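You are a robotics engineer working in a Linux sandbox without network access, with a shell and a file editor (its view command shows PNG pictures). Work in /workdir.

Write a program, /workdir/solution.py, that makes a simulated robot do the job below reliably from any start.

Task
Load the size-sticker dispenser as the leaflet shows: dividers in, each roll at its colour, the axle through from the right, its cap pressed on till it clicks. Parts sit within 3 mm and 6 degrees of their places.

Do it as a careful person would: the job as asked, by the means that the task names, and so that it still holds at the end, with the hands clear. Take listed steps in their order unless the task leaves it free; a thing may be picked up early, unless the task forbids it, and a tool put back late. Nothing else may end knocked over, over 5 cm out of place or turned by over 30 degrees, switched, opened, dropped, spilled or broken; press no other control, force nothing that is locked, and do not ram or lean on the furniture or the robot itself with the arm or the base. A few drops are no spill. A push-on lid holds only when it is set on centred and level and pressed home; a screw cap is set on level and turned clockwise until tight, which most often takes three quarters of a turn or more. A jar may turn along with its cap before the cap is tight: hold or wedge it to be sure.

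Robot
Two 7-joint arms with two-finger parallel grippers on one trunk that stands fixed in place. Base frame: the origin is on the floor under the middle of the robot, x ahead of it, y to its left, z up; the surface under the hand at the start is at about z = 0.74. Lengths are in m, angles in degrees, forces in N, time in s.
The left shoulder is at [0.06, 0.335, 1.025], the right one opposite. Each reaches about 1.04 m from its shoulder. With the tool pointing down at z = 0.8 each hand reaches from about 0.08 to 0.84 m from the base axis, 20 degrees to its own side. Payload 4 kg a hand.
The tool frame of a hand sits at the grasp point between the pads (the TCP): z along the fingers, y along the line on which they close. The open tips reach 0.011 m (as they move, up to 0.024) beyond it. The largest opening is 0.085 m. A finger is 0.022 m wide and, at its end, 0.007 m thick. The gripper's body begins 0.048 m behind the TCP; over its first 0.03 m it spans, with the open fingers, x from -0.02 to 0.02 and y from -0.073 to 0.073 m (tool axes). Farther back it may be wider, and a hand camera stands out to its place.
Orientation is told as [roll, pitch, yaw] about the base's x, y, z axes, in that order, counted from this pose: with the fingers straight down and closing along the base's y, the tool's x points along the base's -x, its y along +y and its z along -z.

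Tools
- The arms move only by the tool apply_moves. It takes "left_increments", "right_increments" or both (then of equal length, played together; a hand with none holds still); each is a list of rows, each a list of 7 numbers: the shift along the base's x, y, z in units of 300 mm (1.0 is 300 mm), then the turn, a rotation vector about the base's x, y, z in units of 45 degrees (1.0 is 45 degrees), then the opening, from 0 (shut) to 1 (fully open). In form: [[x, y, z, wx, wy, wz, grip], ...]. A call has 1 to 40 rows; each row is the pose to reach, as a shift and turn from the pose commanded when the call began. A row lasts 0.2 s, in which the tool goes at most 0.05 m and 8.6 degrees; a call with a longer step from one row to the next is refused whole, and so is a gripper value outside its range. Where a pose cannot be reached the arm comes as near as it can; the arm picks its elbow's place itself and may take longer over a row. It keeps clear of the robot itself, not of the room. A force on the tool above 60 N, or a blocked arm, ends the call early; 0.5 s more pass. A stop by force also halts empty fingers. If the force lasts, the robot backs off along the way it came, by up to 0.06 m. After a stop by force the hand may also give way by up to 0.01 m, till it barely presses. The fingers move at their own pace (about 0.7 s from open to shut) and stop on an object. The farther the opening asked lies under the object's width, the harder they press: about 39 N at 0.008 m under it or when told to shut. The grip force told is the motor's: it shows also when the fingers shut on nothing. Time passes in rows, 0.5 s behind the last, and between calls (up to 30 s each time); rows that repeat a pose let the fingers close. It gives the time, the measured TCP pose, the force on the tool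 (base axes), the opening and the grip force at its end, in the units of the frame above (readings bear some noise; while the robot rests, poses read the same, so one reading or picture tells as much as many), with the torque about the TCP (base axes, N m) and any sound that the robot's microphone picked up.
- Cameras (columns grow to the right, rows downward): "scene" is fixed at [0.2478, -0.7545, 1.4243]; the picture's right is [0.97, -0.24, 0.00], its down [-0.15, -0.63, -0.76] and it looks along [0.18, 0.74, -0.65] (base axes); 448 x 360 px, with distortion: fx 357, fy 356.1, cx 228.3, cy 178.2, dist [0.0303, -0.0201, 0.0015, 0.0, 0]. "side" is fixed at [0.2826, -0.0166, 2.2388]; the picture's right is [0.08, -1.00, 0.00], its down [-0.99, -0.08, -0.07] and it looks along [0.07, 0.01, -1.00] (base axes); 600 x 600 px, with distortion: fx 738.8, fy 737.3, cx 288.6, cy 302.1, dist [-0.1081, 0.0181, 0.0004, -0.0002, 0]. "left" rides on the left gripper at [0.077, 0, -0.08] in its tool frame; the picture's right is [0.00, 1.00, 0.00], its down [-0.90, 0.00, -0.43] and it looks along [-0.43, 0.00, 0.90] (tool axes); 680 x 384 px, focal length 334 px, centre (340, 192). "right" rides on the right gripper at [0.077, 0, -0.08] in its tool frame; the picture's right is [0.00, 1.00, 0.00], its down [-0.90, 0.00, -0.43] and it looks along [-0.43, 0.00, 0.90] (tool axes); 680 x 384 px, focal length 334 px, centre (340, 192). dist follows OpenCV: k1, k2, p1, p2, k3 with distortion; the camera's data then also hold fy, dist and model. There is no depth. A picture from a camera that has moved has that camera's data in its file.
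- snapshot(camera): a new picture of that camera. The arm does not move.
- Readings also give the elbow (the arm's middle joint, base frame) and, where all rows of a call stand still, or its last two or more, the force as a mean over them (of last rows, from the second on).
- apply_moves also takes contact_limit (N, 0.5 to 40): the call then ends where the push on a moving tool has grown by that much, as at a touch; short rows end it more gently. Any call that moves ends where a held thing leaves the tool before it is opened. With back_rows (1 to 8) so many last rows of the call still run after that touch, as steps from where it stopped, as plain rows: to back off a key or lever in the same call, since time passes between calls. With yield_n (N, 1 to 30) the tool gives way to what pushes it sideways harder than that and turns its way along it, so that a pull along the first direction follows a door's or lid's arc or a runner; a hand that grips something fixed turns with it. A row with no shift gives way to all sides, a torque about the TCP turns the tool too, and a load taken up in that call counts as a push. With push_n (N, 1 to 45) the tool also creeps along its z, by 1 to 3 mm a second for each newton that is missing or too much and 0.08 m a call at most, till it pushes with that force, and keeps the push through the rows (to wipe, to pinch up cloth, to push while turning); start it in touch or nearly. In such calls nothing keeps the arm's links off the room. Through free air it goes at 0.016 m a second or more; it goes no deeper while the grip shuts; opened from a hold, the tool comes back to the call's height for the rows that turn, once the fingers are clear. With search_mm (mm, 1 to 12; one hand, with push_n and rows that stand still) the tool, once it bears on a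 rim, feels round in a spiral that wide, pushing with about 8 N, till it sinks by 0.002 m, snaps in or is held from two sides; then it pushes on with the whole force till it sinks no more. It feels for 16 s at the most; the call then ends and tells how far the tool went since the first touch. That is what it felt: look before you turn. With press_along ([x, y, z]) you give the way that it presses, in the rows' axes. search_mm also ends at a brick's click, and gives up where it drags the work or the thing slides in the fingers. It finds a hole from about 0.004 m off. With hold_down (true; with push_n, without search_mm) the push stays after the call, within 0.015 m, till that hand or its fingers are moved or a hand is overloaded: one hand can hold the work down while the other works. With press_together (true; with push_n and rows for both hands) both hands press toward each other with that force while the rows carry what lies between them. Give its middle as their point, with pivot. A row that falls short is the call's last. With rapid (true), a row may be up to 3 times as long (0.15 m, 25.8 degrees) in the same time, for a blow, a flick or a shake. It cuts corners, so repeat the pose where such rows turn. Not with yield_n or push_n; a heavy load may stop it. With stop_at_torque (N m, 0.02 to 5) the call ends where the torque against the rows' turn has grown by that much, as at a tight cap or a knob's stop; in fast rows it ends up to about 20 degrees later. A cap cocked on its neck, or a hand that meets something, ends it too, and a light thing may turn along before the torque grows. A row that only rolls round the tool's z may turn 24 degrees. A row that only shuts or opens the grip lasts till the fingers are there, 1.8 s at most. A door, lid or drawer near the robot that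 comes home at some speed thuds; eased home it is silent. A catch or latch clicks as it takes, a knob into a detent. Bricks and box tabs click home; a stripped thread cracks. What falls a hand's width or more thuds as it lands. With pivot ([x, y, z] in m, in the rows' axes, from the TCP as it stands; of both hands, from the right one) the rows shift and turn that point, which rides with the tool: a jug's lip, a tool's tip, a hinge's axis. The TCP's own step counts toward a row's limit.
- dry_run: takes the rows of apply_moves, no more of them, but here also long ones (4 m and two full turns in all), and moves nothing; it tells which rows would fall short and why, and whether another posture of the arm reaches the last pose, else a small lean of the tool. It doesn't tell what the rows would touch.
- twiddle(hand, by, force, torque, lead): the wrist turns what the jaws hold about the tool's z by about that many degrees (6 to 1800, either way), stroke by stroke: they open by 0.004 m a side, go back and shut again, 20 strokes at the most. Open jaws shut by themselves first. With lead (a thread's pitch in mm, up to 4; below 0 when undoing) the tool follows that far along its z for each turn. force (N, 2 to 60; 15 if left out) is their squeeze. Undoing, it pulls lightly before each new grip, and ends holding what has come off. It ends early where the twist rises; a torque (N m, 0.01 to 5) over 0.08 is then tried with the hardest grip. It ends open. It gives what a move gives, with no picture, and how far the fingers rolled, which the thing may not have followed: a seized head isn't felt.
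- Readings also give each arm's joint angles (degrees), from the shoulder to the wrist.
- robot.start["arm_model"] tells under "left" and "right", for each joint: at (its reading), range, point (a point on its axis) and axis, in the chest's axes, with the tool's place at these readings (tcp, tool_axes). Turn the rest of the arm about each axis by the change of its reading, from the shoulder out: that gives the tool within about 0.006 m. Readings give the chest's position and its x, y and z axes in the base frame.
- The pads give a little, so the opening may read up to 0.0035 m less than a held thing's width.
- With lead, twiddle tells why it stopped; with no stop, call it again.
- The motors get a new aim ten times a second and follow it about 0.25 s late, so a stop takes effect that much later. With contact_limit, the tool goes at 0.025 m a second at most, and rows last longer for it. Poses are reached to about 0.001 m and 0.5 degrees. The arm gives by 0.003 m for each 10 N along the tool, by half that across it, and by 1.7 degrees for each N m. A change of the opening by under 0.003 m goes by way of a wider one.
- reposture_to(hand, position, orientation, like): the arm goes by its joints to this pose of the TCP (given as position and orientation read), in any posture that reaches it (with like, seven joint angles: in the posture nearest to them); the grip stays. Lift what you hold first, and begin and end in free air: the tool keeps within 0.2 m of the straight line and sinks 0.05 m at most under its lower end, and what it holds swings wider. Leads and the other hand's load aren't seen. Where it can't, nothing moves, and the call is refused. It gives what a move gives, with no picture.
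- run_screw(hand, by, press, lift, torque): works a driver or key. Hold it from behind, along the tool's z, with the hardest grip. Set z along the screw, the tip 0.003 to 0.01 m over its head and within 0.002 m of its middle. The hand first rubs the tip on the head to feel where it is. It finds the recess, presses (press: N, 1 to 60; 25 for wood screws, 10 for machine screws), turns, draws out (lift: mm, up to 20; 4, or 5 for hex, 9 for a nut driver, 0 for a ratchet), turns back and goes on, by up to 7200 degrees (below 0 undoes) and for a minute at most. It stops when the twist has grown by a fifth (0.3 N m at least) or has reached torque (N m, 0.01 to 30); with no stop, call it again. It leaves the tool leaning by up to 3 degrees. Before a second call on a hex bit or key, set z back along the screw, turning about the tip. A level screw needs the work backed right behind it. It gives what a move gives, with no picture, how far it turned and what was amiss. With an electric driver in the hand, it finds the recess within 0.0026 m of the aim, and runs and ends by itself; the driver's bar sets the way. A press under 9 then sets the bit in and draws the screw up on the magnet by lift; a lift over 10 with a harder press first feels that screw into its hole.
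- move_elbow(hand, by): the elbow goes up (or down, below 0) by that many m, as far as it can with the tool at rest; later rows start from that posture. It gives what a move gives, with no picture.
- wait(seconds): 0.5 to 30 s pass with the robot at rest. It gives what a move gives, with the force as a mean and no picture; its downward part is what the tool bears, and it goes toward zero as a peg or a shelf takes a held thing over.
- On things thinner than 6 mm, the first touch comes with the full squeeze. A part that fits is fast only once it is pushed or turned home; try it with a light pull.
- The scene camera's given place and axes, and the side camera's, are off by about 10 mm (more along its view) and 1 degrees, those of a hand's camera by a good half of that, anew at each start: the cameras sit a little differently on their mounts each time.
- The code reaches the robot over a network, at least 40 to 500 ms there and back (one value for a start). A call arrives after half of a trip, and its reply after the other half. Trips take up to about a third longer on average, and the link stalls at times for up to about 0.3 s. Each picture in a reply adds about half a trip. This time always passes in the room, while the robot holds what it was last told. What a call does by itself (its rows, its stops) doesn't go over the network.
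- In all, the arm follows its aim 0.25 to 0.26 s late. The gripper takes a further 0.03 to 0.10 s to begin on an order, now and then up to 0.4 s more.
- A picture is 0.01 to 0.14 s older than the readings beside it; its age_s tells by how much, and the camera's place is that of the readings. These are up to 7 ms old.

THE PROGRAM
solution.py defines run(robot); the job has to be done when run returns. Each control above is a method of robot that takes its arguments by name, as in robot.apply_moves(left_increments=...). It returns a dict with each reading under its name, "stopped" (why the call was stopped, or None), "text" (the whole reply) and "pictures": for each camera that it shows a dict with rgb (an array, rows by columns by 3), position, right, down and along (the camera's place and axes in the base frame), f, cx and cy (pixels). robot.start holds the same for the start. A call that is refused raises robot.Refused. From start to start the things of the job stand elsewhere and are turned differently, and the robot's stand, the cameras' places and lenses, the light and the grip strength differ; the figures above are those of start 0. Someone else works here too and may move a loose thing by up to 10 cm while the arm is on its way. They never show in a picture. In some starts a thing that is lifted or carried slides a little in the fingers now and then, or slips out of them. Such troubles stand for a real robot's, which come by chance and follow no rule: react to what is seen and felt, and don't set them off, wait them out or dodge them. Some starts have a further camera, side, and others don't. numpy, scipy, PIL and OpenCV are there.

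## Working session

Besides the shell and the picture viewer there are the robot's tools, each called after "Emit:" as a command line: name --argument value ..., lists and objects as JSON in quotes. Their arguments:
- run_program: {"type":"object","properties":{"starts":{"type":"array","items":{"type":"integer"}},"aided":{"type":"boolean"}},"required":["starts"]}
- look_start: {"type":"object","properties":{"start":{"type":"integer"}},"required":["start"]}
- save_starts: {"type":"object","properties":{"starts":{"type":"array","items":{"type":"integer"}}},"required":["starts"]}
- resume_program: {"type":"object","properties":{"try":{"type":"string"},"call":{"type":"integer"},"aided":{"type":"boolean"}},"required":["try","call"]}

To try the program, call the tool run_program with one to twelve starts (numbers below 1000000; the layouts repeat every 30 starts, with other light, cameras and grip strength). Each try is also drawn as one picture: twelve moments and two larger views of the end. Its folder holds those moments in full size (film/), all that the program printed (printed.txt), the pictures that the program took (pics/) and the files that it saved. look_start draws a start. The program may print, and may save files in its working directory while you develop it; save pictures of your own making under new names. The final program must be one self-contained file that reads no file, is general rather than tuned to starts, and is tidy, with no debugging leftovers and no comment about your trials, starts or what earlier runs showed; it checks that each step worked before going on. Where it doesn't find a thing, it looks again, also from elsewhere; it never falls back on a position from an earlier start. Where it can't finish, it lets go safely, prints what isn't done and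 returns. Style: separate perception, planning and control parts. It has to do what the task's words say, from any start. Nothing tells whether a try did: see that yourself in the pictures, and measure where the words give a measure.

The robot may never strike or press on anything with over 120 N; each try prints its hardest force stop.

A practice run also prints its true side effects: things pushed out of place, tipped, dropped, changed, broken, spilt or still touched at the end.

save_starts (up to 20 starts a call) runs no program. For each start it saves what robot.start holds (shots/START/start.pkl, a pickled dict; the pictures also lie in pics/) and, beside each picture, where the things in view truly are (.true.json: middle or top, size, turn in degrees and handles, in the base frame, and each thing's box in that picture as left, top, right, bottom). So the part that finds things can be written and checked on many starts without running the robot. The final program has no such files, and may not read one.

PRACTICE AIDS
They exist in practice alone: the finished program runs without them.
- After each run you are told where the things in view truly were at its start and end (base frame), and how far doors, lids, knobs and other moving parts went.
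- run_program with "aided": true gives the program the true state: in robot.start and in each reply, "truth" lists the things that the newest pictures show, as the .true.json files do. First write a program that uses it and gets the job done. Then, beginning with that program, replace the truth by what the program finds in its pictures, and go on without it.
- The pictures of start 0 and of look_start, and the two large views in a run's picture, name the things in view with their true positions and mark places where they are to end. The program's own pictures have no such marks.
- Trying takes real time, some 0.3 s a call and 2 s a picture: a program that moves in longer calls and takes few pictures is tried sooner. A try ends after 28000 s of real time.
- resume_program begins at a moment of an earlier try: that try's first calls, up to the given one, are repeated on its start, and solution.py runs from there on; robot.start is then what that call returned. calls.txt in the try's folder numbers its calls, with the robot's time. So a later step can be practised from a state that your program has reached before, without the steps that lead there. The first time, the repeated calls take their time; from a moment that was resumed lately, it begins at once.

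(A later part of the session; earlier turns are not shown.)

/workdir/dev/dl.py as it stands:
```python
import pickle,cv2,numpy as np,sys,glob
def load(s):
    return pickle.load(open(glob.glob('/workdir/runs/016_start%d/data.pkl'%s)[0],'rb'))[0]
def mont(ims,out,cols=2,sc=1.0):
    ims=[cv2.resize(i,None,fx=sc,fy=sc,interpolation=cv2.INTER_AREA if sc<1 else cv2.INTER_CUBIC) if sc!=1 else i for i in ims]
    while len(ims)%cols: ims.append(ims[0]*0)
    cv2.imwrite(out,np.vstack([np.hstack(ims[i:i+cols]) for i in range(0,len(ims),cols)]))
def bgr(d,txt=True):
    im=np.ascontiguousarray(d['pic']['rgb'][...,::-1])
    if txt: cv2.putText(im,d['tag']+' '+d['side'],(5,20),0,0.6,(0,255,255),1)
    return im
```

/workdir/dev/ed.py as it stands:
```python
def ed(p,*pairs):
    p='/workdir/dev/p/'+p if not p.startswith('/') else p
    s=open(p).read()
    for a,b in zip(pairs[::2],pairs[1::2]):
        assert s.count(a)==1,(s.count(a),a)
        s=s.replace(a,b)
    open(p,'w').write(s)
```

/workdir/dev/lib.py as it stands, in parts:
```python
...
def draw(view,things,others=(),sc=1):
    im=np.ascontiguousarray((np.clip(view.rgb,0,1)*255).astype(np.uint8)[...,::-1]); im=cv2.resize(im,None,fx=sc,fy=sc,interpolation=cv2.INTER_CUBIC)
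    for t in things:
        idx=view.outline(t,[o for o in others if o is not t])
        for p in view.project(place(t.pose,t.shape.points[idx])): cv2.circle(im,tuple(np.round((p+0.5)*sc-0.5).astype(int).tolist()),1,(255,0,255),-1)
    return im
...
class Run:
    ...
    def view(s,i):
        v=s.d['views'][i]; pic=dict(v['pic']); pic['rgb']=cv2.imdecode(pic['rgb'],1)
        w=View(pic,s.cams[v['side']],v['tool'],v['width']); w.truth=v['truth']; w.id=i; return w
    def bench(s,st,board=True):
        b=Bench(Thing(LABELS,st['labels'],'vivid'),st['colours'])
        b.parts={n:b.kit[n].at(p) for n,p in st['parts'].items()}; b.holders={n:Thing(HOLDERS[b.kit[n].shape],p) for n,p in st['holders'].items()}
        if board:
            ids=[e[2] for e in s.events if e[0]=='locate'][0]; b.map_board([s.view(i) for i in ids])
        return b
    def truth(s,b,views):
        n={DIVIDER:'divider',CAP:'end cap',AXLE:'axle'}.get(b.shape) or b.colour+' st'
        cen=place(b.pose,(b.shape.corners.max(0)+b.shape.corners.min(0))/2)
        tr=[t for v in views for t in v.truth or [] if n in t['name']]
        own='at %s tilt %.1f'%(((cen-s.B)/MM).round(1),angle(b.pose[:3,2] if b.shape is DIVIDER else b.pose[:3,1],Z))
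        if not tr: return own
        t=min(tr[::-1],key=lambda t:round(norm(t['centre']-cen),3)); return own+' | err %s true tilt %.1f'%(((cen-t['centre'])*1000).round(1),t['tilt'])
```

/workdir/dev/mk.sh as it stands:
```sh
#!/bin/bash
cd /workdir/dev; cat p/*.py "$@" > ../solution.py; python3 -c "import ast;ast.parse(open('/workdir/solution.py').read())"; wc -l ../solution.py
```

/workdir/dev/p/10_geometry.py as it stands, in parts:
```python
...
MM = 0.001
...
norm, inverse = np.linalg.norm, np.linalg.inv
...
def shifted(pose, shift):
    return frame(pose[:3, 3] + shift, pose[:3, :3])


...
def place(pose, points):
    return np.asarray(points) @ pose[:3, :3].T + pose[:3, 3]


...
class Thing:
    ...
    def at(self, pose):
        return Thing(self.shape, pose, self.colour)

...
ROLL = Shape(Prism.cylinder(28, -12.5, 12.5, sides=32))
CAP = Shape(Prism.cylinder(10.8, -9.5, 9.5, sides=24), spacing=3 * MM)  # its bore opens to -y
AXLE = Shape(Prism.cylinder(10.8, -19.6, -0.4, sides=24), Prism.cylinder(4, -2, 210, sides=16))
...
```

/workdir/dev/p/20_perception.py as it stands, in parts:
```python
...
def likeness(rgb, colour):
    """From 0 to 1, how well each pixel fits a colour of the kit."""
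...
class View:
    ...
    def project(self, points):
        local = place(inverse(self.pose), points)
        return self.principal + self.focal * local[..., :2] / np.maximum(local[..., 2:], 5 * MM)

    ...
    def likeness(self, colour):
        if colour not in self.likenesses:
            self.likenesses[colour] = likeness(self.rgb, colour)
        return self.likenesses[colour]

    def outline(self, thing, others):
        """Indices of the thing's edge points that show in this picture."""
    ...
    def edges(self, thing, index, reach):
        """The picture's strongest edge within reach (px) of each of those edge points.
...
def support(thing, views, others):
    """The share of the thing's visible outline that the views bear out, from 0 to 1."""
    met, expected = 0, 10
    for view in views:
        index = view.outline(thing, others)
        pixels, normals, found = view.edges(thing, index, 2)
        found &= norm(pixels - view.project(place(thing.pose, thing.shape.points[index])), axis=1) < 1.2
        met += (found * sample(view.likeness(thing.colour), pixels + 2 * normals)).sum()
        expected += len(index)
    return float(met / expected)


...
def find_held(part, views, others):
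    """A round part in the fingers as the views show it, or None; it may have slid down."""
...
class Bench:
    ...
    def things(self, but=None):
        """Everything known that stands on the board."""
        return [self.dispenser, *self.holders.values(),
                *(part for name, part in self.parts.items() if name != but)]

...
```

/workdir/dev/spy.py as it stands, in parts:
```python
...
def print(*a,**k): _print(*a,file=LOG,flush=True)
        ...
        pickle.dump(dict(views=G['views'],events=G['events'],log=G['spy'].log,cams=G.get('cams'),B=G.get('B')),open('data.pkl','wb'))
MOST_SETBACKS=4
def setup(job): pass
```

View /workdir/runs/025_start36/film.png

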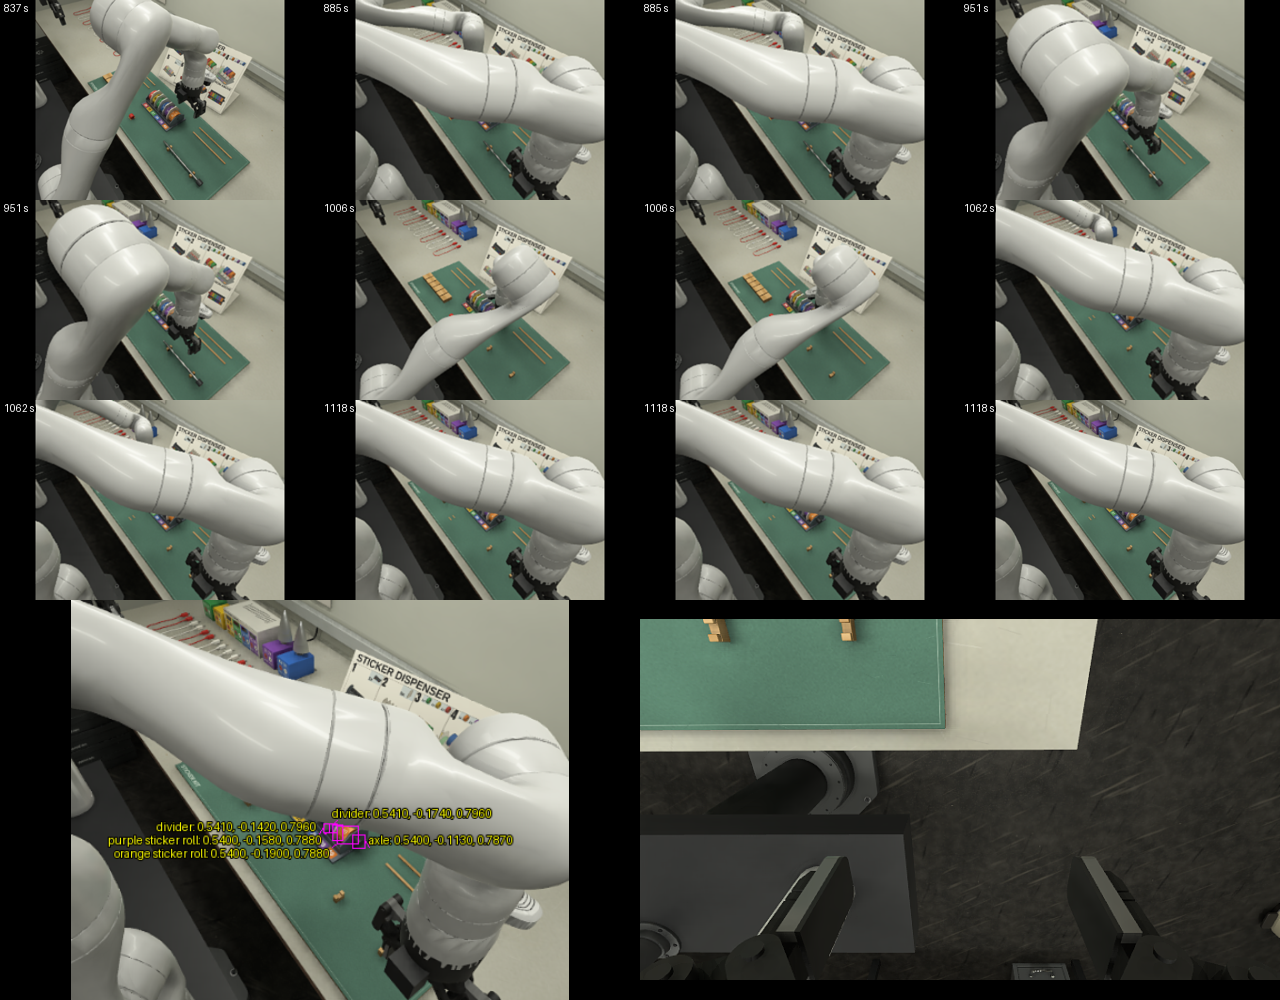

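```bash
cd /workdir/dev; cat > t1.py <<'E'
from lib import *
r=Run('025_start36')
e=[e for e in r.events if e[0]=='held'][1]
b=r.bench(e[3],False); vs=[r.view(i) for i in e[2]]; p=b.kit[e[1][0]].at(e[1][1]); v=vs[0]
print(len(v.outline(p,b.things())),len(v.outline(p,[])),support(p,vs,b.things()))
a=draw(v,[p],b.things(),2); l=cv2.resize((v.likeness('red')*v.unblocked*255).astype(np.uint8),None,fx=2,fy=2)
cv2.imwrite('/workdir/tmp/a.png',np.hstack([a[300:,400:1000],np.dstack([l]*3)[300:,400:1000]]))
E
python3 t1.py
```

```text
16 16 0.1538461595773697
```

View /workdir/tmp/a.png

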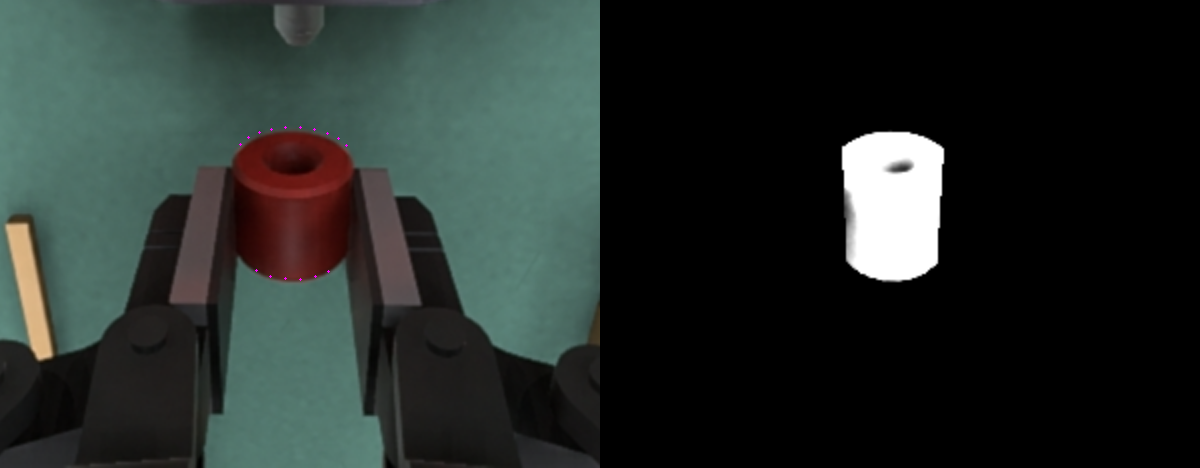

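```bash
cd /workdir/dev; python3 - <<'E'
from ed import ed
ed('20_perception.py','''        pixels, normals, found = view.edges(thing, index, 2)
        found &= norm(pixels - view.project(place(thing.pose, thing.shape.points[index])), axis=1) < 1.2
''','''        tolerance = max(1.2, 0.7 * MM * view.focal / norm(thing.centre - view.eye))
        pixels, normals, found = view.edges(thing, index, tolerance + 0.8)
        found &= norm(pixels - view.project(place(thing.pose, thing.shape.points[index])), axis=1) < tolerance
''')
ed('10_geometry.py','sides=24), spacing=3 * MM)  # its','sides=32), spacing=3 * MM)  # its')
E
cat > t1.py <<'E'
from lib import *
for nm in ('025_start36','023_start36'):
  r=Run(nm)
  for e in r.events:
    if e[0]=='held':
        b=r.bench(e[3],False); vs=[r.view(i) for i in e[2]]; p=b.kit[e[1][0]].at(e[1][1])
        for dz in (0,5*MM,9*MM):
            f=find_held(p.at(shifted(p.pose,dz*Z)),vs,b.things()); print('held',e[1][0],f and (r.truth(f,vs),support(f,vs,b.things())))
E
python3 t1.py; sed -i 's/^MOST_SETBACKS=4/MOST_SETBACKS=6/' spy.py; ./mk.sh spy.py
```

```text
held axle ('at [  50.4 -231.    38.2] tilt 89.5 | err [ 0.2 -1.  -0.1] true tilt 90.0', 0.6155882477760315)
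held axle ('at [  50.4 -231.    38.2] tilt 89.5 | err [ 0.3 -1.  -0. ] true tilt 90.0', 0.6101083159446716)
held axle ('at [  50.4 -231.1   38.2] tilt 89.5 | err [ 0.3 -1.1 -0. ] true tilt 90.0', 0.6116188764572144)
held cap ('at [ 50.  143.3  39.2] tilt 90.4 | err [-0.1 -0.7  0.9] true tilt 90.0', 0.637876570224762)
held cap ('at [ 50.  143.3  39.2] tilt 90.4 | err [-0.1 -0.7  0.9] true tilt 90.0', 0.637876570224762)
held cap ('at [ 50.  143.3  39.2] tilt 90.4 | err [-0.1 -0.7  1. ] true tilt 90.0', 0.637876570224762)
held axle ('at [  50.8 -231.7   38.4] tilt 90.0 | err [-0.2 -1.8 -0.1] true tilt 90.0', 0.672041654586792)
held axle ('at [  50.8 -231.9   38.4] tilt 89.9 | err [-0.2 -2.  -0.1] true tilt 90.0', 0.6582503914833069)
held axle ('at [  50.8 -231.7   38.4] tilt 90.0 | err [-0.2 -1.8 -0.1] true tilt 90.0', 0.672041654586792)
held cap ('at [ 49.7 143.9  39.4] tilt 89.9 | err [-0.3 -0.2 -0.1] true tilt 89.0', 0.6666527390480042)
held cap ('at [ 49.7 143.9  39.4] tilt 89.9 | err [-0.3 -0.2 -0.1] true tilt 89.0', 0.6666600108146667)
held cap ('at [ 49.7 143.9  39.4] tilt 89.9 | err [-0.3 -0.2 -0.1] true tilt 89.0', 0.6666600108146667)
1742 ../solution.py
```

```bash
cd /workdir/dev; cat > sm.py <<'E'
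import sys,re,glob
# compact view of harness logs: only what is out of the ordinary
for d in sorted(glob.glob('/workdir/runs/%s'%sys.argv[1])):
    L=open(d+'/log.txt').read().split('\n'); print('=====',d.split('/')[-1],L[-2][:60]); last=''; name=''
    for l in L:
        l=re.sub(r'\s+',' ',l); show=False
        m=re.search(r'locate (.*?) v(\d+)-(\d+) ([\d.]+) (.*)',l)
        if m:
            name=m.group(1); n=int(m.group(3))-int(m.group(2))+1; e=re.search(r'err \[(.*?)\] true tilt ([\d.]+)',l)
            err=max(abs(float(x)) for x in e.group(1).split()) if e else 0
            tilt=float(e.group(2)) if e else 0
            odd=abs(tilt-(0 if 'divider' in name else 90))>4
            show='LOST' in l or err>(1.6 if n<6 else 6) or odd and n<6 or float(m.group(4))<0.5
            l=re.sub(r' yaw [-\d.]+ ?(SEATED)? [\d.]+s$',r' \1',l)
        elif 'PLAN' in l:
            last='%s: %s'%(name,l); show='none' in l or 'drop None' in l or not re.search(r'lean [012] cost',l)
            if show: l=last; last=''
        elif re.search('Setback|Not in|Trace|File|Error|TEST|held|!',l):
            show=True
            if last and 'held' not in l and 'snap' not in l: print('  (',last[:110]); last=''
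        elif 'touch' in l:
            v=[float(x) for x in re.search(r'short \[(.*?)\]',l).group(1).split()]; show=max(map(abs,v))>11.5
        elif 'track' in l: show='True' in l
        if show: print(' ',l[:150])
E
```

```text
(no output)
```

Emit:
run_program --starts '[31,42,44,10,61,66,72,90]' --aided true

```text
start 31: the program ran to its end; ended at 909 s after 422 calls; force stops 0; side effects: none; picture: runs/026_start31/film.png
truly, at the start (base frame, m): red sticker roll middle [0.59, 0.01, 0.777], turned 0.0 degrees; yellow sticker roll middle [0.59, -0.6, 0.777], turned 0.0 degrees; green sticker roll middle [0.59, -0.46, 0.777], turned 0.0 degrees; blue sticker roll middle [0.59, 0.08, 0.777], turned 0.0 degrees; purple sticker roll middle [0.59, -0.53, 0.777], turned 0.0 degrees; orange sticker roll middle [0.59, -0.06, 0.777], turned 0.0 degrees; divider middle [0.43, 0.1, 0.788], turned -90.0 degrees; divider middle [0.43, 0.06, 0.788], turned -90.0 degrees; divider middle [0.43, 0.02, 0.788], turned -90.0 degrees; divider middle [0.43, -0.02, 0.788], turned -90.0 degrees; divider middle [0.43, -0.06, 0.788], turned -90.0 degrees; axle middle [0.429, -0.515, 0.767], turned -180.0 degrees; end cap middle [0.391, -0.2, 0.76], turned 0.0 degrees; sticker dispenser middle [0.531, -0.26, 0.779], turned -90.0 degrees; sticker kit board middle [0.49, -0.26, 0.755], turned -90.0 degrees; red heater lead middle [0.64, 0.32, 0.743]
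truly, at the end (base frame, m): red sticker roll middle [0.54, -0.179, 0.788], turned -180.0 degrees; yellow sticker roll middle [0.54, -0.212, 0.788], turned 180.0 degrees; green sticker roll middle [0.54, -0.243, 0.788], turned -180.0 degrees; blue sticker roll middle [0.54, -0.276, 0.788], turned -180.0 degrees; purple sticker roll middle [0.54, -0.307, 0.788], turned -180.0 degrees; orange sticker roll middle [0.54, -0.34, 0.788], turned 180.0 degrees; divider middle [0.541, -0.196, 0.796], turned -90.0 degrees; divider middle [0.54, -0.228, 0.796], turned -90.0 degrees; divider middle [0.54, -0.26, 0.796], turned -90.0 degrees; divider middle [0.54, -0.292, 0.796], turned -90.0 degrees; divider middle [0.54, -0.324, 0.796], turned -90.0 degrees; axle middle [0.54, -0.262, 0.787], turned -180.0 degrees; end cap middle [0.54, -0.15, 0.787], turned 0.0 degrees; red heater lead middle [0.64, 0.52, 0.743]; white probe lead middle [0.64, 0.42, 0.743]
Setback: the part left the fingers.
The dispenser is loaded.

start 42: the program ran to its end; ended at 872 s after 402 calls; force stops 0; side effects: none; picture: runs/026_start42/film.png
truly, at the start (base frame, m): red sticker roll middle [0.49, 0.01, 0.777], turned 0.0 degrees; yellow sticker roll middle [0.49, -0.6, 0.777], turned 0.0 degrees; green sticker roll middle [0.49, -0.46, 0.777], turned 0.0 degrees; blue sticker roll middle [0.49, 0.08, 0.777], turned 0.0 degrees; purple sticker roll middle [0.49, -0.53, 0.777], turned 0.0 degrees; orange sticker roll middle [0.49, -0.06, 0.777], turned 0.0 degrees; divider middle [0.33, 0.1, 0.788], turned -90.0 degrees; divider middle [0.33, 0.06, 0.788], turned -90.0 degrees; divider middle [0.33, 0.02, 0.788], turned -90.0 degrees; divider middle [0.33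, -0.02, 0.788], turned -90.0 degrees; divider middle [0.33, -0.06, 0.788], turned -90.0 degrees; axle middle [0.329, -0.515, 0.767], turned -180.0 degrees; end cap middle [0.291, -0.2, 0.76], turned 0.0 degrees; sticker dispenser middle [0.431, -0.26, 0.779], turned -90.0 degrees; sticker kit board middle [0.39, -0.26, 0.755], turned -90.0 degrees; dispenser leaflet middle [0.702, -0.324, 0.873], turned -85.0 degrees
truly, at the end (base frame, m): red sticker roll middle [0.44, -0.18, 0.788], turned 180.0 degrees; yellow sticker roll middle [0.44, -0.211, 0.788], turned 180.0 degrees; green sticker roll middle [0.44, -0.244, 0.788], turned 0.0 degrees; blue sticker roll middle [0.44, -0.276, 0.788], turned 180.0 degrees; purple sticker roll middle [0.44, -0.308, 0.788], turned 180.0 degrees; orange sticker roll middle [0.44, -0.34, 0.788], turned 180.0 degrees; divider middle [0.441, -0.196, 0.796], turned -90.0 degrees; divider middle [0.44, -0.228, 0.796], turned -90.0 degrees; divider middle [0.441, -0.26, 0.796], turned -90.0 degrees; divider middle [0.44, -0.292, 0.796], turned -90.0 degrees; divider middle [0.44, -0.324, 0.796], turned -90.0 degrees; axle middle [0.441, -0.263, 0.787], turned 180.0 degrees; end cap middle [0.441, -0.15, 0.787], turned 0.0 degrees; red heater lead middle [0.54, 0.52, 0.743]; white probe lead middle [0.54, 0.42, 0.743]; red heater lead middle [0.54, 0.32, 0.743]
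The dispenser is loaded.

start 44: the program ran to its end; ended at 880 s after 394 calls; force stops 0; side effects: none; picture: runs/026_start44/film.png
truly, at the start (base frame, m): red sticker roll middle [0.54, 0.21, 0.777], turned 0.0 degrees; yellow sticker roll middle [0.54, -0.4, 0.777], turned 0.0 degrees; green sticker roll middle [0.54, -0.26, 0.777], turned 0.0 degrees; blue sticker roll middle [0.54, 0.28, 0.777], turned 0.0 degrees; purple sticker roll middle [0.54, -0.33, 0.777], turned 0.0 degrees; orange sticker roll middle [0.54, 0.14, 0.777], turned 0.0 degrees; divider middle [0.38, 0.3, 0.788], turned -90.0 degrees; divider middle [0.38, 0.26, 0.788], turned -90.0 degrees; divider middle [0.38, 0.22, 0.788], turned -90.0 degrees; divider middle [0.38, 0.18, 0.788], turned -90.0 degrees; divider middle [0.38, 0.14, 0.788], turned -90.0 degrees; axle middle [0.379, -0.315, 0.767], turned -180.0 degrees; end cap middle [0.341, 0.0, 0.76], turned 0.0 degrees; sticker kit board middle [0.44, -0.06, 0.755], turned -90.0 degrees; sticker dispenser middle [0.481, -0.06, 0.779], turned -90.0 degrees; red heater lead middle [0.59, 0.52, 0.743]
truly, at the end (base frame, m): red sticker roll middle [0.49, 0.02, 0.788], turned -180.0 degrees; yellow sticker roll middle [0.49, -0.013, 0.788], turned -180.0 degrees; green sticker roll middle [0.49, -0.044, 0.788], turned -180.0 degrees; blue sticker roll middle [0.49, -0.074, 0.788], turned 0.0 degrees; purple sticker roll middle [0.49, -0.108, 0.788], turned -180.0 degrees; orange sticker roll middle [0.49, -0.139, 0.788], turned -180.0 degrees; divider middle [0.49, 0.004, 0.796], turned -90.0 degrees; divider middle [0.49, -0.028, 0.796], turned -90.0 degrees; divider middle [0.49, -0.059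, 0.796], turned -90.0 degrees; divider middle [0.491, -0.092, 0.796], turned -90.0 degrees; divider middle [0.49, -0.124, 0.796], turned -90.0 degrees; axle middle [0.491, -0.063, 0.787], turned -180.0 degrees; end cap middle [0.49, 0.05, 0.787], turned 0.0 degrees; red heater lead middle [0.59, 0.52, 0.743]
The dispenser is loaded.

start 10: the program ran to its end; ended at 809 s after 385 calls; force stops 0; side effects: none; picture: runs/026_start10/film.png
truly, at the start (base frame, m): red sticker roll middle [0.49, 0.06, 0.777], turned 0.0 degrees; yellow sticker roll middle [0.49, -0.55, 0.777], turned 0.0 degrees; green sticker roll middle [0.49, -0.41, 0.777], turned 0.0 degrees; blue sticker roll middle [0.49, 0.13, 0.777], turned 0.0 degrees; purple sticker roll middle [0.49, -0.48, 0.777], turned 0.0 degrees; orange sticker roll middle [0.49, -0.01, 0.777], turned 0.0 degrees; divider middle [0.33, 0.15, 0.788], turned -90.0 degrees; divider middle [0.33, 0.11, 0.788], turned -90.0 degrees; divider middle [0.33, 0.07, 0.788], turned -90.0 degrees; divider middle [0.33, 0.03, 0.788], turned -90.0 degrees; divider middle [0.33, -0.01, 0.788], turned -90.0 degrees; axle middle [0.329, -0.465, 0.767], turned 180.0 degrees; end cap middle [0.291, -0.15, 0.76], turned 0.0 degrees; sticker dispenser middle [0.431, -0.21, 0.779], turned -90.0 degrees; sticker kit board middle [0.39, -0.21, 0.755], turned -90.0 degrees; dispenser leaflet middle [0.716, -0.202, 0.873], turned -90.0 degrees
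truly, at the end (base frame, m): red sticker roll middle [0.44, -0.131, 0.788], turned 180.0 degrees; yellow sticker roll middle [0.44, -0.161, 0.788], turned 180.0 degrees; green sticker roll middle [0.44, -0.194, 0.788], turned 0.0 degrees; blue sticker roll middle [0.44, -0.225, 0.788], turned 178.0 degrees; purple sticker roll middle [0.44, -0.258, 0.788], turned 0.0 degrees; orange sticker roll middle [0.44, -0.288, 0.788], turned 0.0 degrees; divider middle [0.441, -0.146, 0.796], turned -90.0 degrees; divider middle [0.44, -0.178, 0.796], turned -90.0 degrees; divider middle [0.44, -0.21, 0.796], turned -90.0 degrees; divider middle [0.441, -0.242, 0.796], turned -90.0 degrees; divider middle [0.441, -0.274, 0.796], turned -90.0 degrees; axle middle [0.44, -0.213, 0.787], turned -180.0 degrees; end cap middle [0.44, -0.1, 0.787], turned 0.0 degrees; white probe lead middle [0.54, 0.469, 0.743]; red heater lead middle [0.54, 0.37, 0.743]; white probe plug middle [0.646, 0.494, 0.747], turned -90.0 degrees
The dispenser is loaded.

start 61: the program ran to its end; ended at 1017 s after 393 calls; force stops 0; side effects: none; picture: runs/026_start61/film.png
truly, at the start (base frame, m): red sticker roll middle [0.59, 0.01, 0.777], turned 0.0 degrees; yellow sticker roll middle [0.59, -0.6, 0.777], turned 0.0 degrees; green sticker roll middle [0.59, -0.46, 0.777], turned 0.0 degrees; blue sticker roll middle [0.59, 0.08, 0.777], turned 0.0 degrees; purple sticker roll middle [0.59, -0.53, 0.777], turned 0.0 degrees; orange sticker roll middle [0.59, -0.06, 0.777], turned 0.0 degrees; divider middle [0.43, 0.1, 0.788], turned -90.0 degrees; divider middle [0.43, 0.06, 0.788], turned -90.0 degrees; divider middle [0.43, 0.02, 0.788], turned -90.0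 degrees; divider middle [0.43, -0.02, 0.788], turned -90.0 degrees; divider middle [0.43, -0.06, 0.788], turned -90.0 degrees; axle middle [0.429, -0.515, 0.767], turned -180.0 degrees; end cap middle [0.391, -0.2, 0.76], turned 0.0 degrees; sticker dispenser middle [0.531, -0.26, 0.779], turned -90.0 degrees; sticker kit board middle [0.49, -0.26, 0.755], turned -90.0 degrees; red heater lead middle [0.64, 0.32, 0.743]
truly, at the end (base frame, m): red sticker roll middle [0.54, -0.181, 0.788], turned -180.0 degrees; yellow sticker roll middle [0.54, -0.211, 0.788], turned 180.0 degrees; green sticker roll middle [0.54, -0.243, 0.788], turned 180.0 degrees; blue sticker roll middle [0.54, -0.276, 0.788], turned 180.0 degrees; purple sticker roll middle [0.54, -0.308, 0.788], turned 180.0 degrees; orange sticker roll middle [0.54, -0.341, 0.788], turned 180.0 degrees; divider middle [0.541, -0.196, 0.796], turned -90.0 degrees; divider middle [0.541, -0.228, 0.796], turned -90.0 degrees; divider middle [0.54, -0.26, 0.796], turned -90.0 degrees; divider middle [0.54, -0.292, 0.796], turned -90.0 degrees; divider middle [0.54, -0.324, 0.796], turned -90.0 degrees; axle middle [0.54, -0.263, 0.787], turned -180.0 degrees; end cap middle [0.54, -0.15, 0.787], turned 0.0 degrees; red heater lead middle [0.64, 0.52, 0.743]; white probe lead middle [0.64, 0.42, 0.743]
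The dispenser is loaded.

start 66: the program ran to its end; ended at 1014 s after 399 calls; force stops 0; side effects: none; picture: runs/026_start66/film.png
truly, at the start (base frame, m): red sticker roll middle [0.59, 0.16, 0.777], turned 0.0 degrees; yellow sticker roll middle [0.59, -0.45, 0.777], turned 0.0 degrees; green sticker roll middle [0.59, -0.31, 0.777], turned 0.0 degrees; blue sticker roll middle [0.59, 0.23, 0.777], turned 0.0 degrees; purple sticker roll middle [0.59, -0.38, 0.777], turned 0.0 degrees; orange sticker roll middle [0.59, 0.09, 0.777], turned 0.0 degrees; divider middle [0.43, 0.25, 0.788], turned -90.0 degrees; divider middle [0.43, 0.21, 0.788], turned -90.0 degrees; divider middle [0.43, 0.17, 0.788], turned -90.0 degrees; divider middle [0.43, 0.13, 0.788], turned -90.0 degrees; divider middle [0.43, 0.09, 0.788], turned -90.0 degrees; axle middle [0.429, -0.365, 0.767], turned -180.0 degrees; end cap middle [0.391, -0.05, 0.76], turned 0.0 degrees; sticker kit board middle [0.49, -0.11, 0.755], turned -90.0 degrees; sticker dispenser middle [0.531, -0.11, 0.779], turned -90.0 degrees; red heater lead middle [0.64, 0.47, 0.743]
truly, at the end (base frame, m): red sticker roll middle [0.54, -0.03, 0.788], turned -180.0 degrees; yellow sticker roll middle [0.54, -0.061, 0.788], turned 180.0 degrees; green sticker roll middle [0.54, -0.093, 0.788], turned -180.0 degrees; blue sticker roll middle [0.54, -0.126, 0.788], turned 180.0 degrees; purple sticker roll middle [0.54, -0.157, 0.788], turned 180.0 degrees; orange sticker roll middle [0.54, -0.19, 0.788], turned 0.0 degrees; divider middle [0.54, -0.046, 0.796], turned -90.0 degrees; divider middle [0.54, -0.078, 0.796], turned -90.0 degrees; divider middle [0.54, -0.11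, 0.796], turned -90.0 degrees; divider middle [0.541, -0.141, 0.796], turned -90.0 degrees; divider middle [0.541, -0.174, 0.796], turned -90.0 degrees; axle middle [0.539, -0.113, 0.787], turned -180.0 degrees; end cap middle [0.539, 0.0, 0.787], turned 0.0 degrees; red heater lead middle [0.64, 0.47, 0.743]; white probe lead middle [0.64, 0.57, 0.743]
The dispenser is loaded.

start 72: the program ran to its end; ended at 859 s after 390 calls; force stops 0; side effects: none; picture: runs/026_start72/film.png
truly, at the start (base frame, m): red sticker roll middle [0.49, 0.01, 0.777], turned 0.0 degrees; yellow sticker roll middle [0.49, -0.6, 0.777], turned 0.0 degrees; green sticker roll middle [0.49, -0.46, 0.777], turned 0.0 degrees; blue sticker roll middle [0.49, 0.08, 0.777], turned 0.0 degrees; purple sticker roll middle [0.49, -0.53, 0.777], turned 0.0 degrees; orange sticker roll middle [0.49, -0.06, 0.777], turned 0.0 degrees; divider middle [0.33, 0.1, 0.788], turned -90.0 degrees; divider middle [0.33, 0.06, 0.788], turned -90.0 degrees; divider middle [0.33, 0.02, 0.788], turned -90.0 degrees; divider middle [0.33, -0.02, 0.788], turned -90.0 degrees; divider middle [0.33, -0.06, 0.788], turned -90.0 degrees; axle middle [0.329, -0.515, 0.767], turned -180.0 degrees; end cap middle [0.291, -0.2, 0.76], turned 0.0 degrees; red heater lead middle [0.54, 0.32, 0.743]; sticker dispenser middle [0.431, -0.26, 0.779], turned -90.0 degrees; red heater plug middle [0.644, 0.296, 0.747], turned -90.0 degrees
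truly, at the end (base frame, m): red sticker roll middle [0.44, -0.18, 0.788], turned 178.0 degrees; yellow sticker roll middle [0.44, -0.212, 0.788], turned -179.0 degrees; green sticker roll middle [0.44, -0.245, 0.788], turned -180.0 degrees; blue sticker roll middle [0.44, -0.276, 0.788], turned -180.0 degrees; purple sticker roll middle [0.44, -0.308, 0.788], turned -178.0 degrees; orange sticker roll middle [0.44, -0.34, 0.788], turned -179.0 degrees; divider middle [0.441, -0.196, 0.796], turned -90.0 degrees; divider middle [0.441, -0.228, 0.796], turned -90.0 degrees; divider middle [0.441, -0.26, 0.796], turned -90.0 degrees; divider middle [0.44, -0.292, 0.796], turned -90.0 degrees; divider middle [0.441, -0.324, 0.796], turned -90.0 degrees; axle middle [0.44, -0.263, 0.787], turned -180.0 degrees; end cap middle [0.44, -0.15, 0.787], turned 0.0 degrees; white probe lead middle [0.54, 0.42, 0.743]; red heater lead middle [0.54, 0.32, 0.743]; sticker dispenser middle [0.431, -0.26, 0.779], turned -90.0 degrees
The dispenser is loaded.

start 90: the program ran to its end; ended at 946 s after 437 calls; force stops 0; side effects: none; picture: runs/026_start90/film.png
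truly, at the start (base frame, m): red sticker roll middle [0.49, 0.21, 0.777], turned 0.0 degrees; yellow sticker roll middle [0.49, -0.4, 0.777], turned 0.0 degrees; green sticker roll middle [0.49, -0.26, 0.777], turned 0.0 degrees; blue sticker roll middle [0.49, 0.28, 0.777], turned 0.0 degrees; purple sticker roll middle [0.49, -0.33, 0.777], turned 0.0 degrees; orange sticker roll middle [0.49, 0.14, 0.777], turned 0.0 degrees; divider middle [0.33, 0.3, 0.788], turned -90.0 degrees; divider middle [0.33, 0.26, 0.788], turned -90.0 degrees; divider middle [0.33, 0.22, 0.788], turned -90.0 degrees; divider middle [0.33, 0.18, 0.788], turned -90.0 degrees; divider middle [0.33, 0.14, 0.788], turned -90.0 degrees; axle middle [0.329, -0.315, 0.767], turned 180.0 degrees; end cap middle [0.291, 0.0, 0.76], turned 0.0 degrees; sticker dispenser middle [0.431, -0.06, 0.779], turned -90.0 degrees; red heater lead middle [0.54, 0.52, 0.743]; sticker kit board middle [0.39, -0.06, 0.755], turned -90.0 degrees
truly, at the end (base frame, m): red sticker roll middle [0.44, 0.02, 0.788], turned 180.0 degrees; yellow sticker roll middle [0.44, -0.013, 0.788], turned 180.0 degrees; green sticker roll middle [0.44, -0.043, 0.788], turned 180.0 degrees; blue sticker roll middle [0.44, -0.076, 0.788], turned 180.0 degrees; purple sticker roll middle [0.44, -0.107, 0.788], turned 180.0 degrees; orange sticker roll middle [0.44, -0.139, 0.788], turned 0.0 degrees; divider middle [0.44, -0.028, 0.796], turned -90.0 degrees; divider middle [0.44, -0.06, 0.796], turned -90.0 degrees; divider middle [0.441, 0.004, 0.796], turned -90.0 degrees; divider middle [0.441, -0.092, 0.796], turned -90.0 degrees; divider middle [0.441, -0.124, 0.796], turned -90.0 degrees; axle middle [0.439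, -0.063, 0.787], turned 180.0 degrees; end cap middle [0.439, 0.049, 0.787], turned 0.0 degrees; red heater lead middle [0.54, 0.52, 0.743]; white probe lead middle [0.54, 0.619, 0.743]; red heater plug middle [0.644, 0.496, 0.747], turned -90.0 degrees
Setback: the part does not go into its seat.
The dispenser is loaded.
```

```bash
cd /workdir/dev; python3 sm.py '026_*'
```

```text
===== 026_start10 [385 809s] end
  [200 407s] track True v63 [48.6 0.1 38. ] 0.9
  [207 426s] track True v66 [49.6 0.1 38. ] -0.1
  [268 548s] track True v82 [50.2 0.3 38. ] 0.04
  [332 681s] held v103 [-0. 0. -0.37] turn [-0. -0. -0.] sup 0.74 at [ 49.7 -231.1 37.3] tilt 90.4 yaw 0.2 | err [-0.3 -0.2 -0.3] true tilt 90.0 yaw 179
  [366 769s] held v111 [ 0. 0. -0.29] turn [ 0. -0. 0.] sup 0.63 at [ 48.1 145.5 37.5] tilt 89.9 yaw 0.0 | err [ 0.1 0.4 -0.1] true tilt 90.0 yaw 2.0
   [370] ! snap ['heard: snap']
===== 026_start31 [422 909s] end
   [259] ! None stopped in row 19 (right hand): the held thing left the tool; the commanded pose is now the measured one []
  ( blue roll: [252 534s] PLAN right w56 o77 yaw -90 lean 0 cost 0.61 -> [ 50. -16. 38.] yaw -90 lean 0 drop 0.009
  Setback: the part left the fingers.
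  [366 770s] held v112 [ 0.06 -0.91 0.46] turn [ 0.5 -0. 0.15] sup 0.64 at [ 51.6 -231.1 38.5] tilt 89.7 yaw -0.1 | err [ 0.6 -0.9 0.6] true tilt 90.0 y
  [380 814s] track True v114 [49.4 0.4 38. ] 0.13
  [400 861s] held v121 [-0. 0. 0.01] turn [0. 0. 0.] sup 0.58 at [ 49.6 143.3 38. ] tilt 90.4 yaw 0.3 | err [-0.4 -0.5 1.1] true tilt 91.0 yaw 13.0
   [405] ! snap ['heard: snap']
===== 026_start42 [402 872s] end
  [48 95s] locate axle v13-19 0.59 at [ -59.5 -234.8 19.2] tilt 90.5 yaw 179.8 | err [ 1.5 20.3 1.6] true tilt 90.0 
  [133 292s] track True v44 [49. -0.3 38. ] -0.59
  [137 302s] touch right short [ 0.2 0.3 19.8] [-0.4 0.5 -1. ]
  [140 310s] touch right short [ 0.4 0. 20.2] [-1. -0.5 -0.2]
  [152 331s] track True v46 [50.2 -0.1 38. ] 0.02
  [257 545s] track True v78 [48.6 -0.6 38. ] -0.71
  [264 564s] track True v81 [49.8 0.2 38. ] 0.06
  [331 694s] locate axle v100-102 0.68 at [ -61.3 -256. 15.3] tilt 89.8 yaw -0.1 | err [-0.3 -0.8 -2.3] true tilt 90.0 
  [347 729s] held v107 [-0. 0. -0.56] turn [-0. -0. -0.] sup 0.59 at [ 50.4 -230.2 36.9] tilt 90.2 yaw 0.2 | err [-0.6 -0.1 0.3] true tilt 90.0 yaw 179.
  [381 819s] held v115 [-0. 0. 0.72] turn [ 0. -0. 0.] sup 0.63 at [ 50.6 144.1 38.9] tilt 90.3 yaw -0.2 | err [-0.3 0.2 -0.7] true tilt 91.0 yaw 6.0
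   [385] ! snap ['heard: snap']
===== 026_start44 [394 880s] end
  [86 206s] touch right short [ 0.8 0.8 22.5] [-0.4 0.3 -0.4]
  [205 446s] track True v63 [48.4 0.7 38. ] 0.9
  [212 466s] track True v66 [50.2 0.1 38. ] 0.04
  [343 747s] held v103 [ 0.13 -2.08 -0.49] turn [ 0.32 -0. 0.22] sup 0.63 at [ 52.5 -233.2 39. ] tilt 89.6 yaw 0.1 | err [ 0.4 -2. -0.6] true tilt 90.0 
  [377 840s] held v112 [-0. 0. -0.6] turn [ 0. -0. 0.] sup 0.64 at [ 51.3 144.4 38.7] tilt 89.9 yaw -0.1 | err [ 0.2 -0.4 -0. ] true tilt 90.0 yaw 0.0
   [381] ! snap ['heard: snap']
===== 026_start61 [393 1017s] end
  [337 853s] held v102 [ 0.05 0.75 -0.79] turn [ 0.24 -0. 0.19] sup 0.71 at [ 51.2 -229.4 36.4] tilt 89.8 yaw -0.0 | err [ 0.3 0.7 -0.6] true tilt 90.0 
  [371 959s] held v111 [0. 0. 1.01] turn [ 0. 0. -0.] sup 0.59 at [ 50. 143.6 38.3] tilt 90.0 yaw 0.1 | err [ 0.1 -1.3 0.3] true tilt 89.0 yaw -6.0
   [376] ! snap ['heard: snap']
===== 026_start66 [399 1014s] end
  [125 315s] locate divider 2 v41-43 0.72 at [-60.1 319.9 39.5] tilt 0.4 yaw -0.0 | err [-0.1 -0. 1.7] true tilt 0.0 
  [204 506s] track True v63 [48.3 0.5 38. ] 1.07
  [211 528s] track True v66 [49.7 0.1 38. ] 0.05
  [344 858s] held v103 [ 0.26 -0.77 0.56] turn [ 0.65 0. -0.3 ] sup 0.53 at [ 49.6 -231.5 38.5] tilt 89.6 yaw 0.1 | err [-0.4 -1.4 -0.3] true tilt 90.0 
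  [378 961s] held v112 [-0. 0. -1.53] turn [0. 0. 0.] sup 0.61 at [ 49.9 143.6 36.9] tilt 90.2 yaw 0.2 | err [-0.1 -0.2 0. ] true tilt 89.0 yaw -7.0
   [382] ! snap ['heard: snap']
===== 026_start72 [390 859s] end
  [200 430s] track True v63 [48.4 1. 38. ] 0.96
  [207 450s] track True v66 [50.2 0.3 38. ] 0.01
  [332 711s] held v103 [-0. 0. 2.04] turn [-0. -0. -0.] sup 0.54 at [ 50.3 -229.8 39.6] tilt 90.0 yaw -0.0 | err [ 0.3 -0.7 1.5] true tilt 90.0 yaw -180
  [335 733s] touch right short [ -0.3 -30.1 0.6] [-0.3 -0.2 0.6]
  [369 805s] held v111 [0. 0. 1.07] turn [ 0. 0. -0.] sup 0.67 at [ 49.9 144.6 39. ] tilt 89.8 yaw 0.1 | err [-0.1 -0.3 -0.1] true tilt 90.0 yaw 0.0
   [373] ! snap ['heard: snap']
===== 026_start90 [437 946s] end
  [47 88s] locate axle v13-19 0.61 at [ -59.8 -234.8 17.3] tilt 90.2 yaw 179.9 | err [ 1. 20.4 -0.2] true tilt 90.0 
  [110 240s] touch right short [ 0.7 -0. 24.4] [ 1.2 -0.3 0.1]
  [113 247s] touch right short [ 0.1 -0.2 25. ] [ 1.2 -0.3 0.5]
  [116 253s] touch right short [-0.3 0.6 25.2] [ 0.9 0. -0.3]
  [119 258s] touch right short [-0.9 -0.3 29.9] [-0.4 -0.2 -0.4]
  [122 264s] touch right short [-0.9 0.5 26.8] [-0.4 1.9 0.8]
  ( divider 4: [101 217s] PLAN right w4 o22 yaw -180 lean 1 cost 0.30 -> [50. 0. 38.] yaw -180 lean 0 drop 0.0 0.3
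  Setback: the part does not go into its seat.
  [125 272s] touch right short [-0.1 -0.3 11.7] [-0.1 -0.7 -0.1]
  [144 304s] locate axle v38-44 0.54 at [ -58.9 -280.4 19.1] tilt 90.8 yaw 0.5 | err [ 1.9 -25.3 1.6] true tilt 90.0 
  [144 304s] locate divider 4 v38-44 0.52 at [-65.2 -22.9 45.3] tilt 3.2 yaw -89.6 | err [0.7 0.3 6.7] true tilt 0.0 
  [150 342s] locate divider 4 v45-47 0.61 at [-64.9 -22.7 44.6] tilt 2.6 yaw -89.6 | err [1. 0.5 6.1] true tilt 0.0 
  divider 4: [150 342s] PLAN right w4 o22 yaw -90 lean 3 cost 0.33 -> [50. 64. 38.] yaw 0 lean 0 drop 0.0 0.2s
  [386 820s] held v113 [ 0.07 -2.14 -0.36] turn [-0.02 -0. -0.04] sup 0.76 at [ 51.2 -231.7 37.2] tilt 90.0 yaw 0.1 | err [ 0. -2.6 -0.3] true tilt 90.0
  [420 908s] held v122 [-0. 0. 0.32] turn [0. 0. 0.] sup 0.62 at [ 48.7 142.6 39.6] tilt 90.1 yaw 0.0 | err [ 0.6 -0.3 0.1] true tilt 91.0 yaw 5.0
   [424] ! snap ['heard: snap']
```

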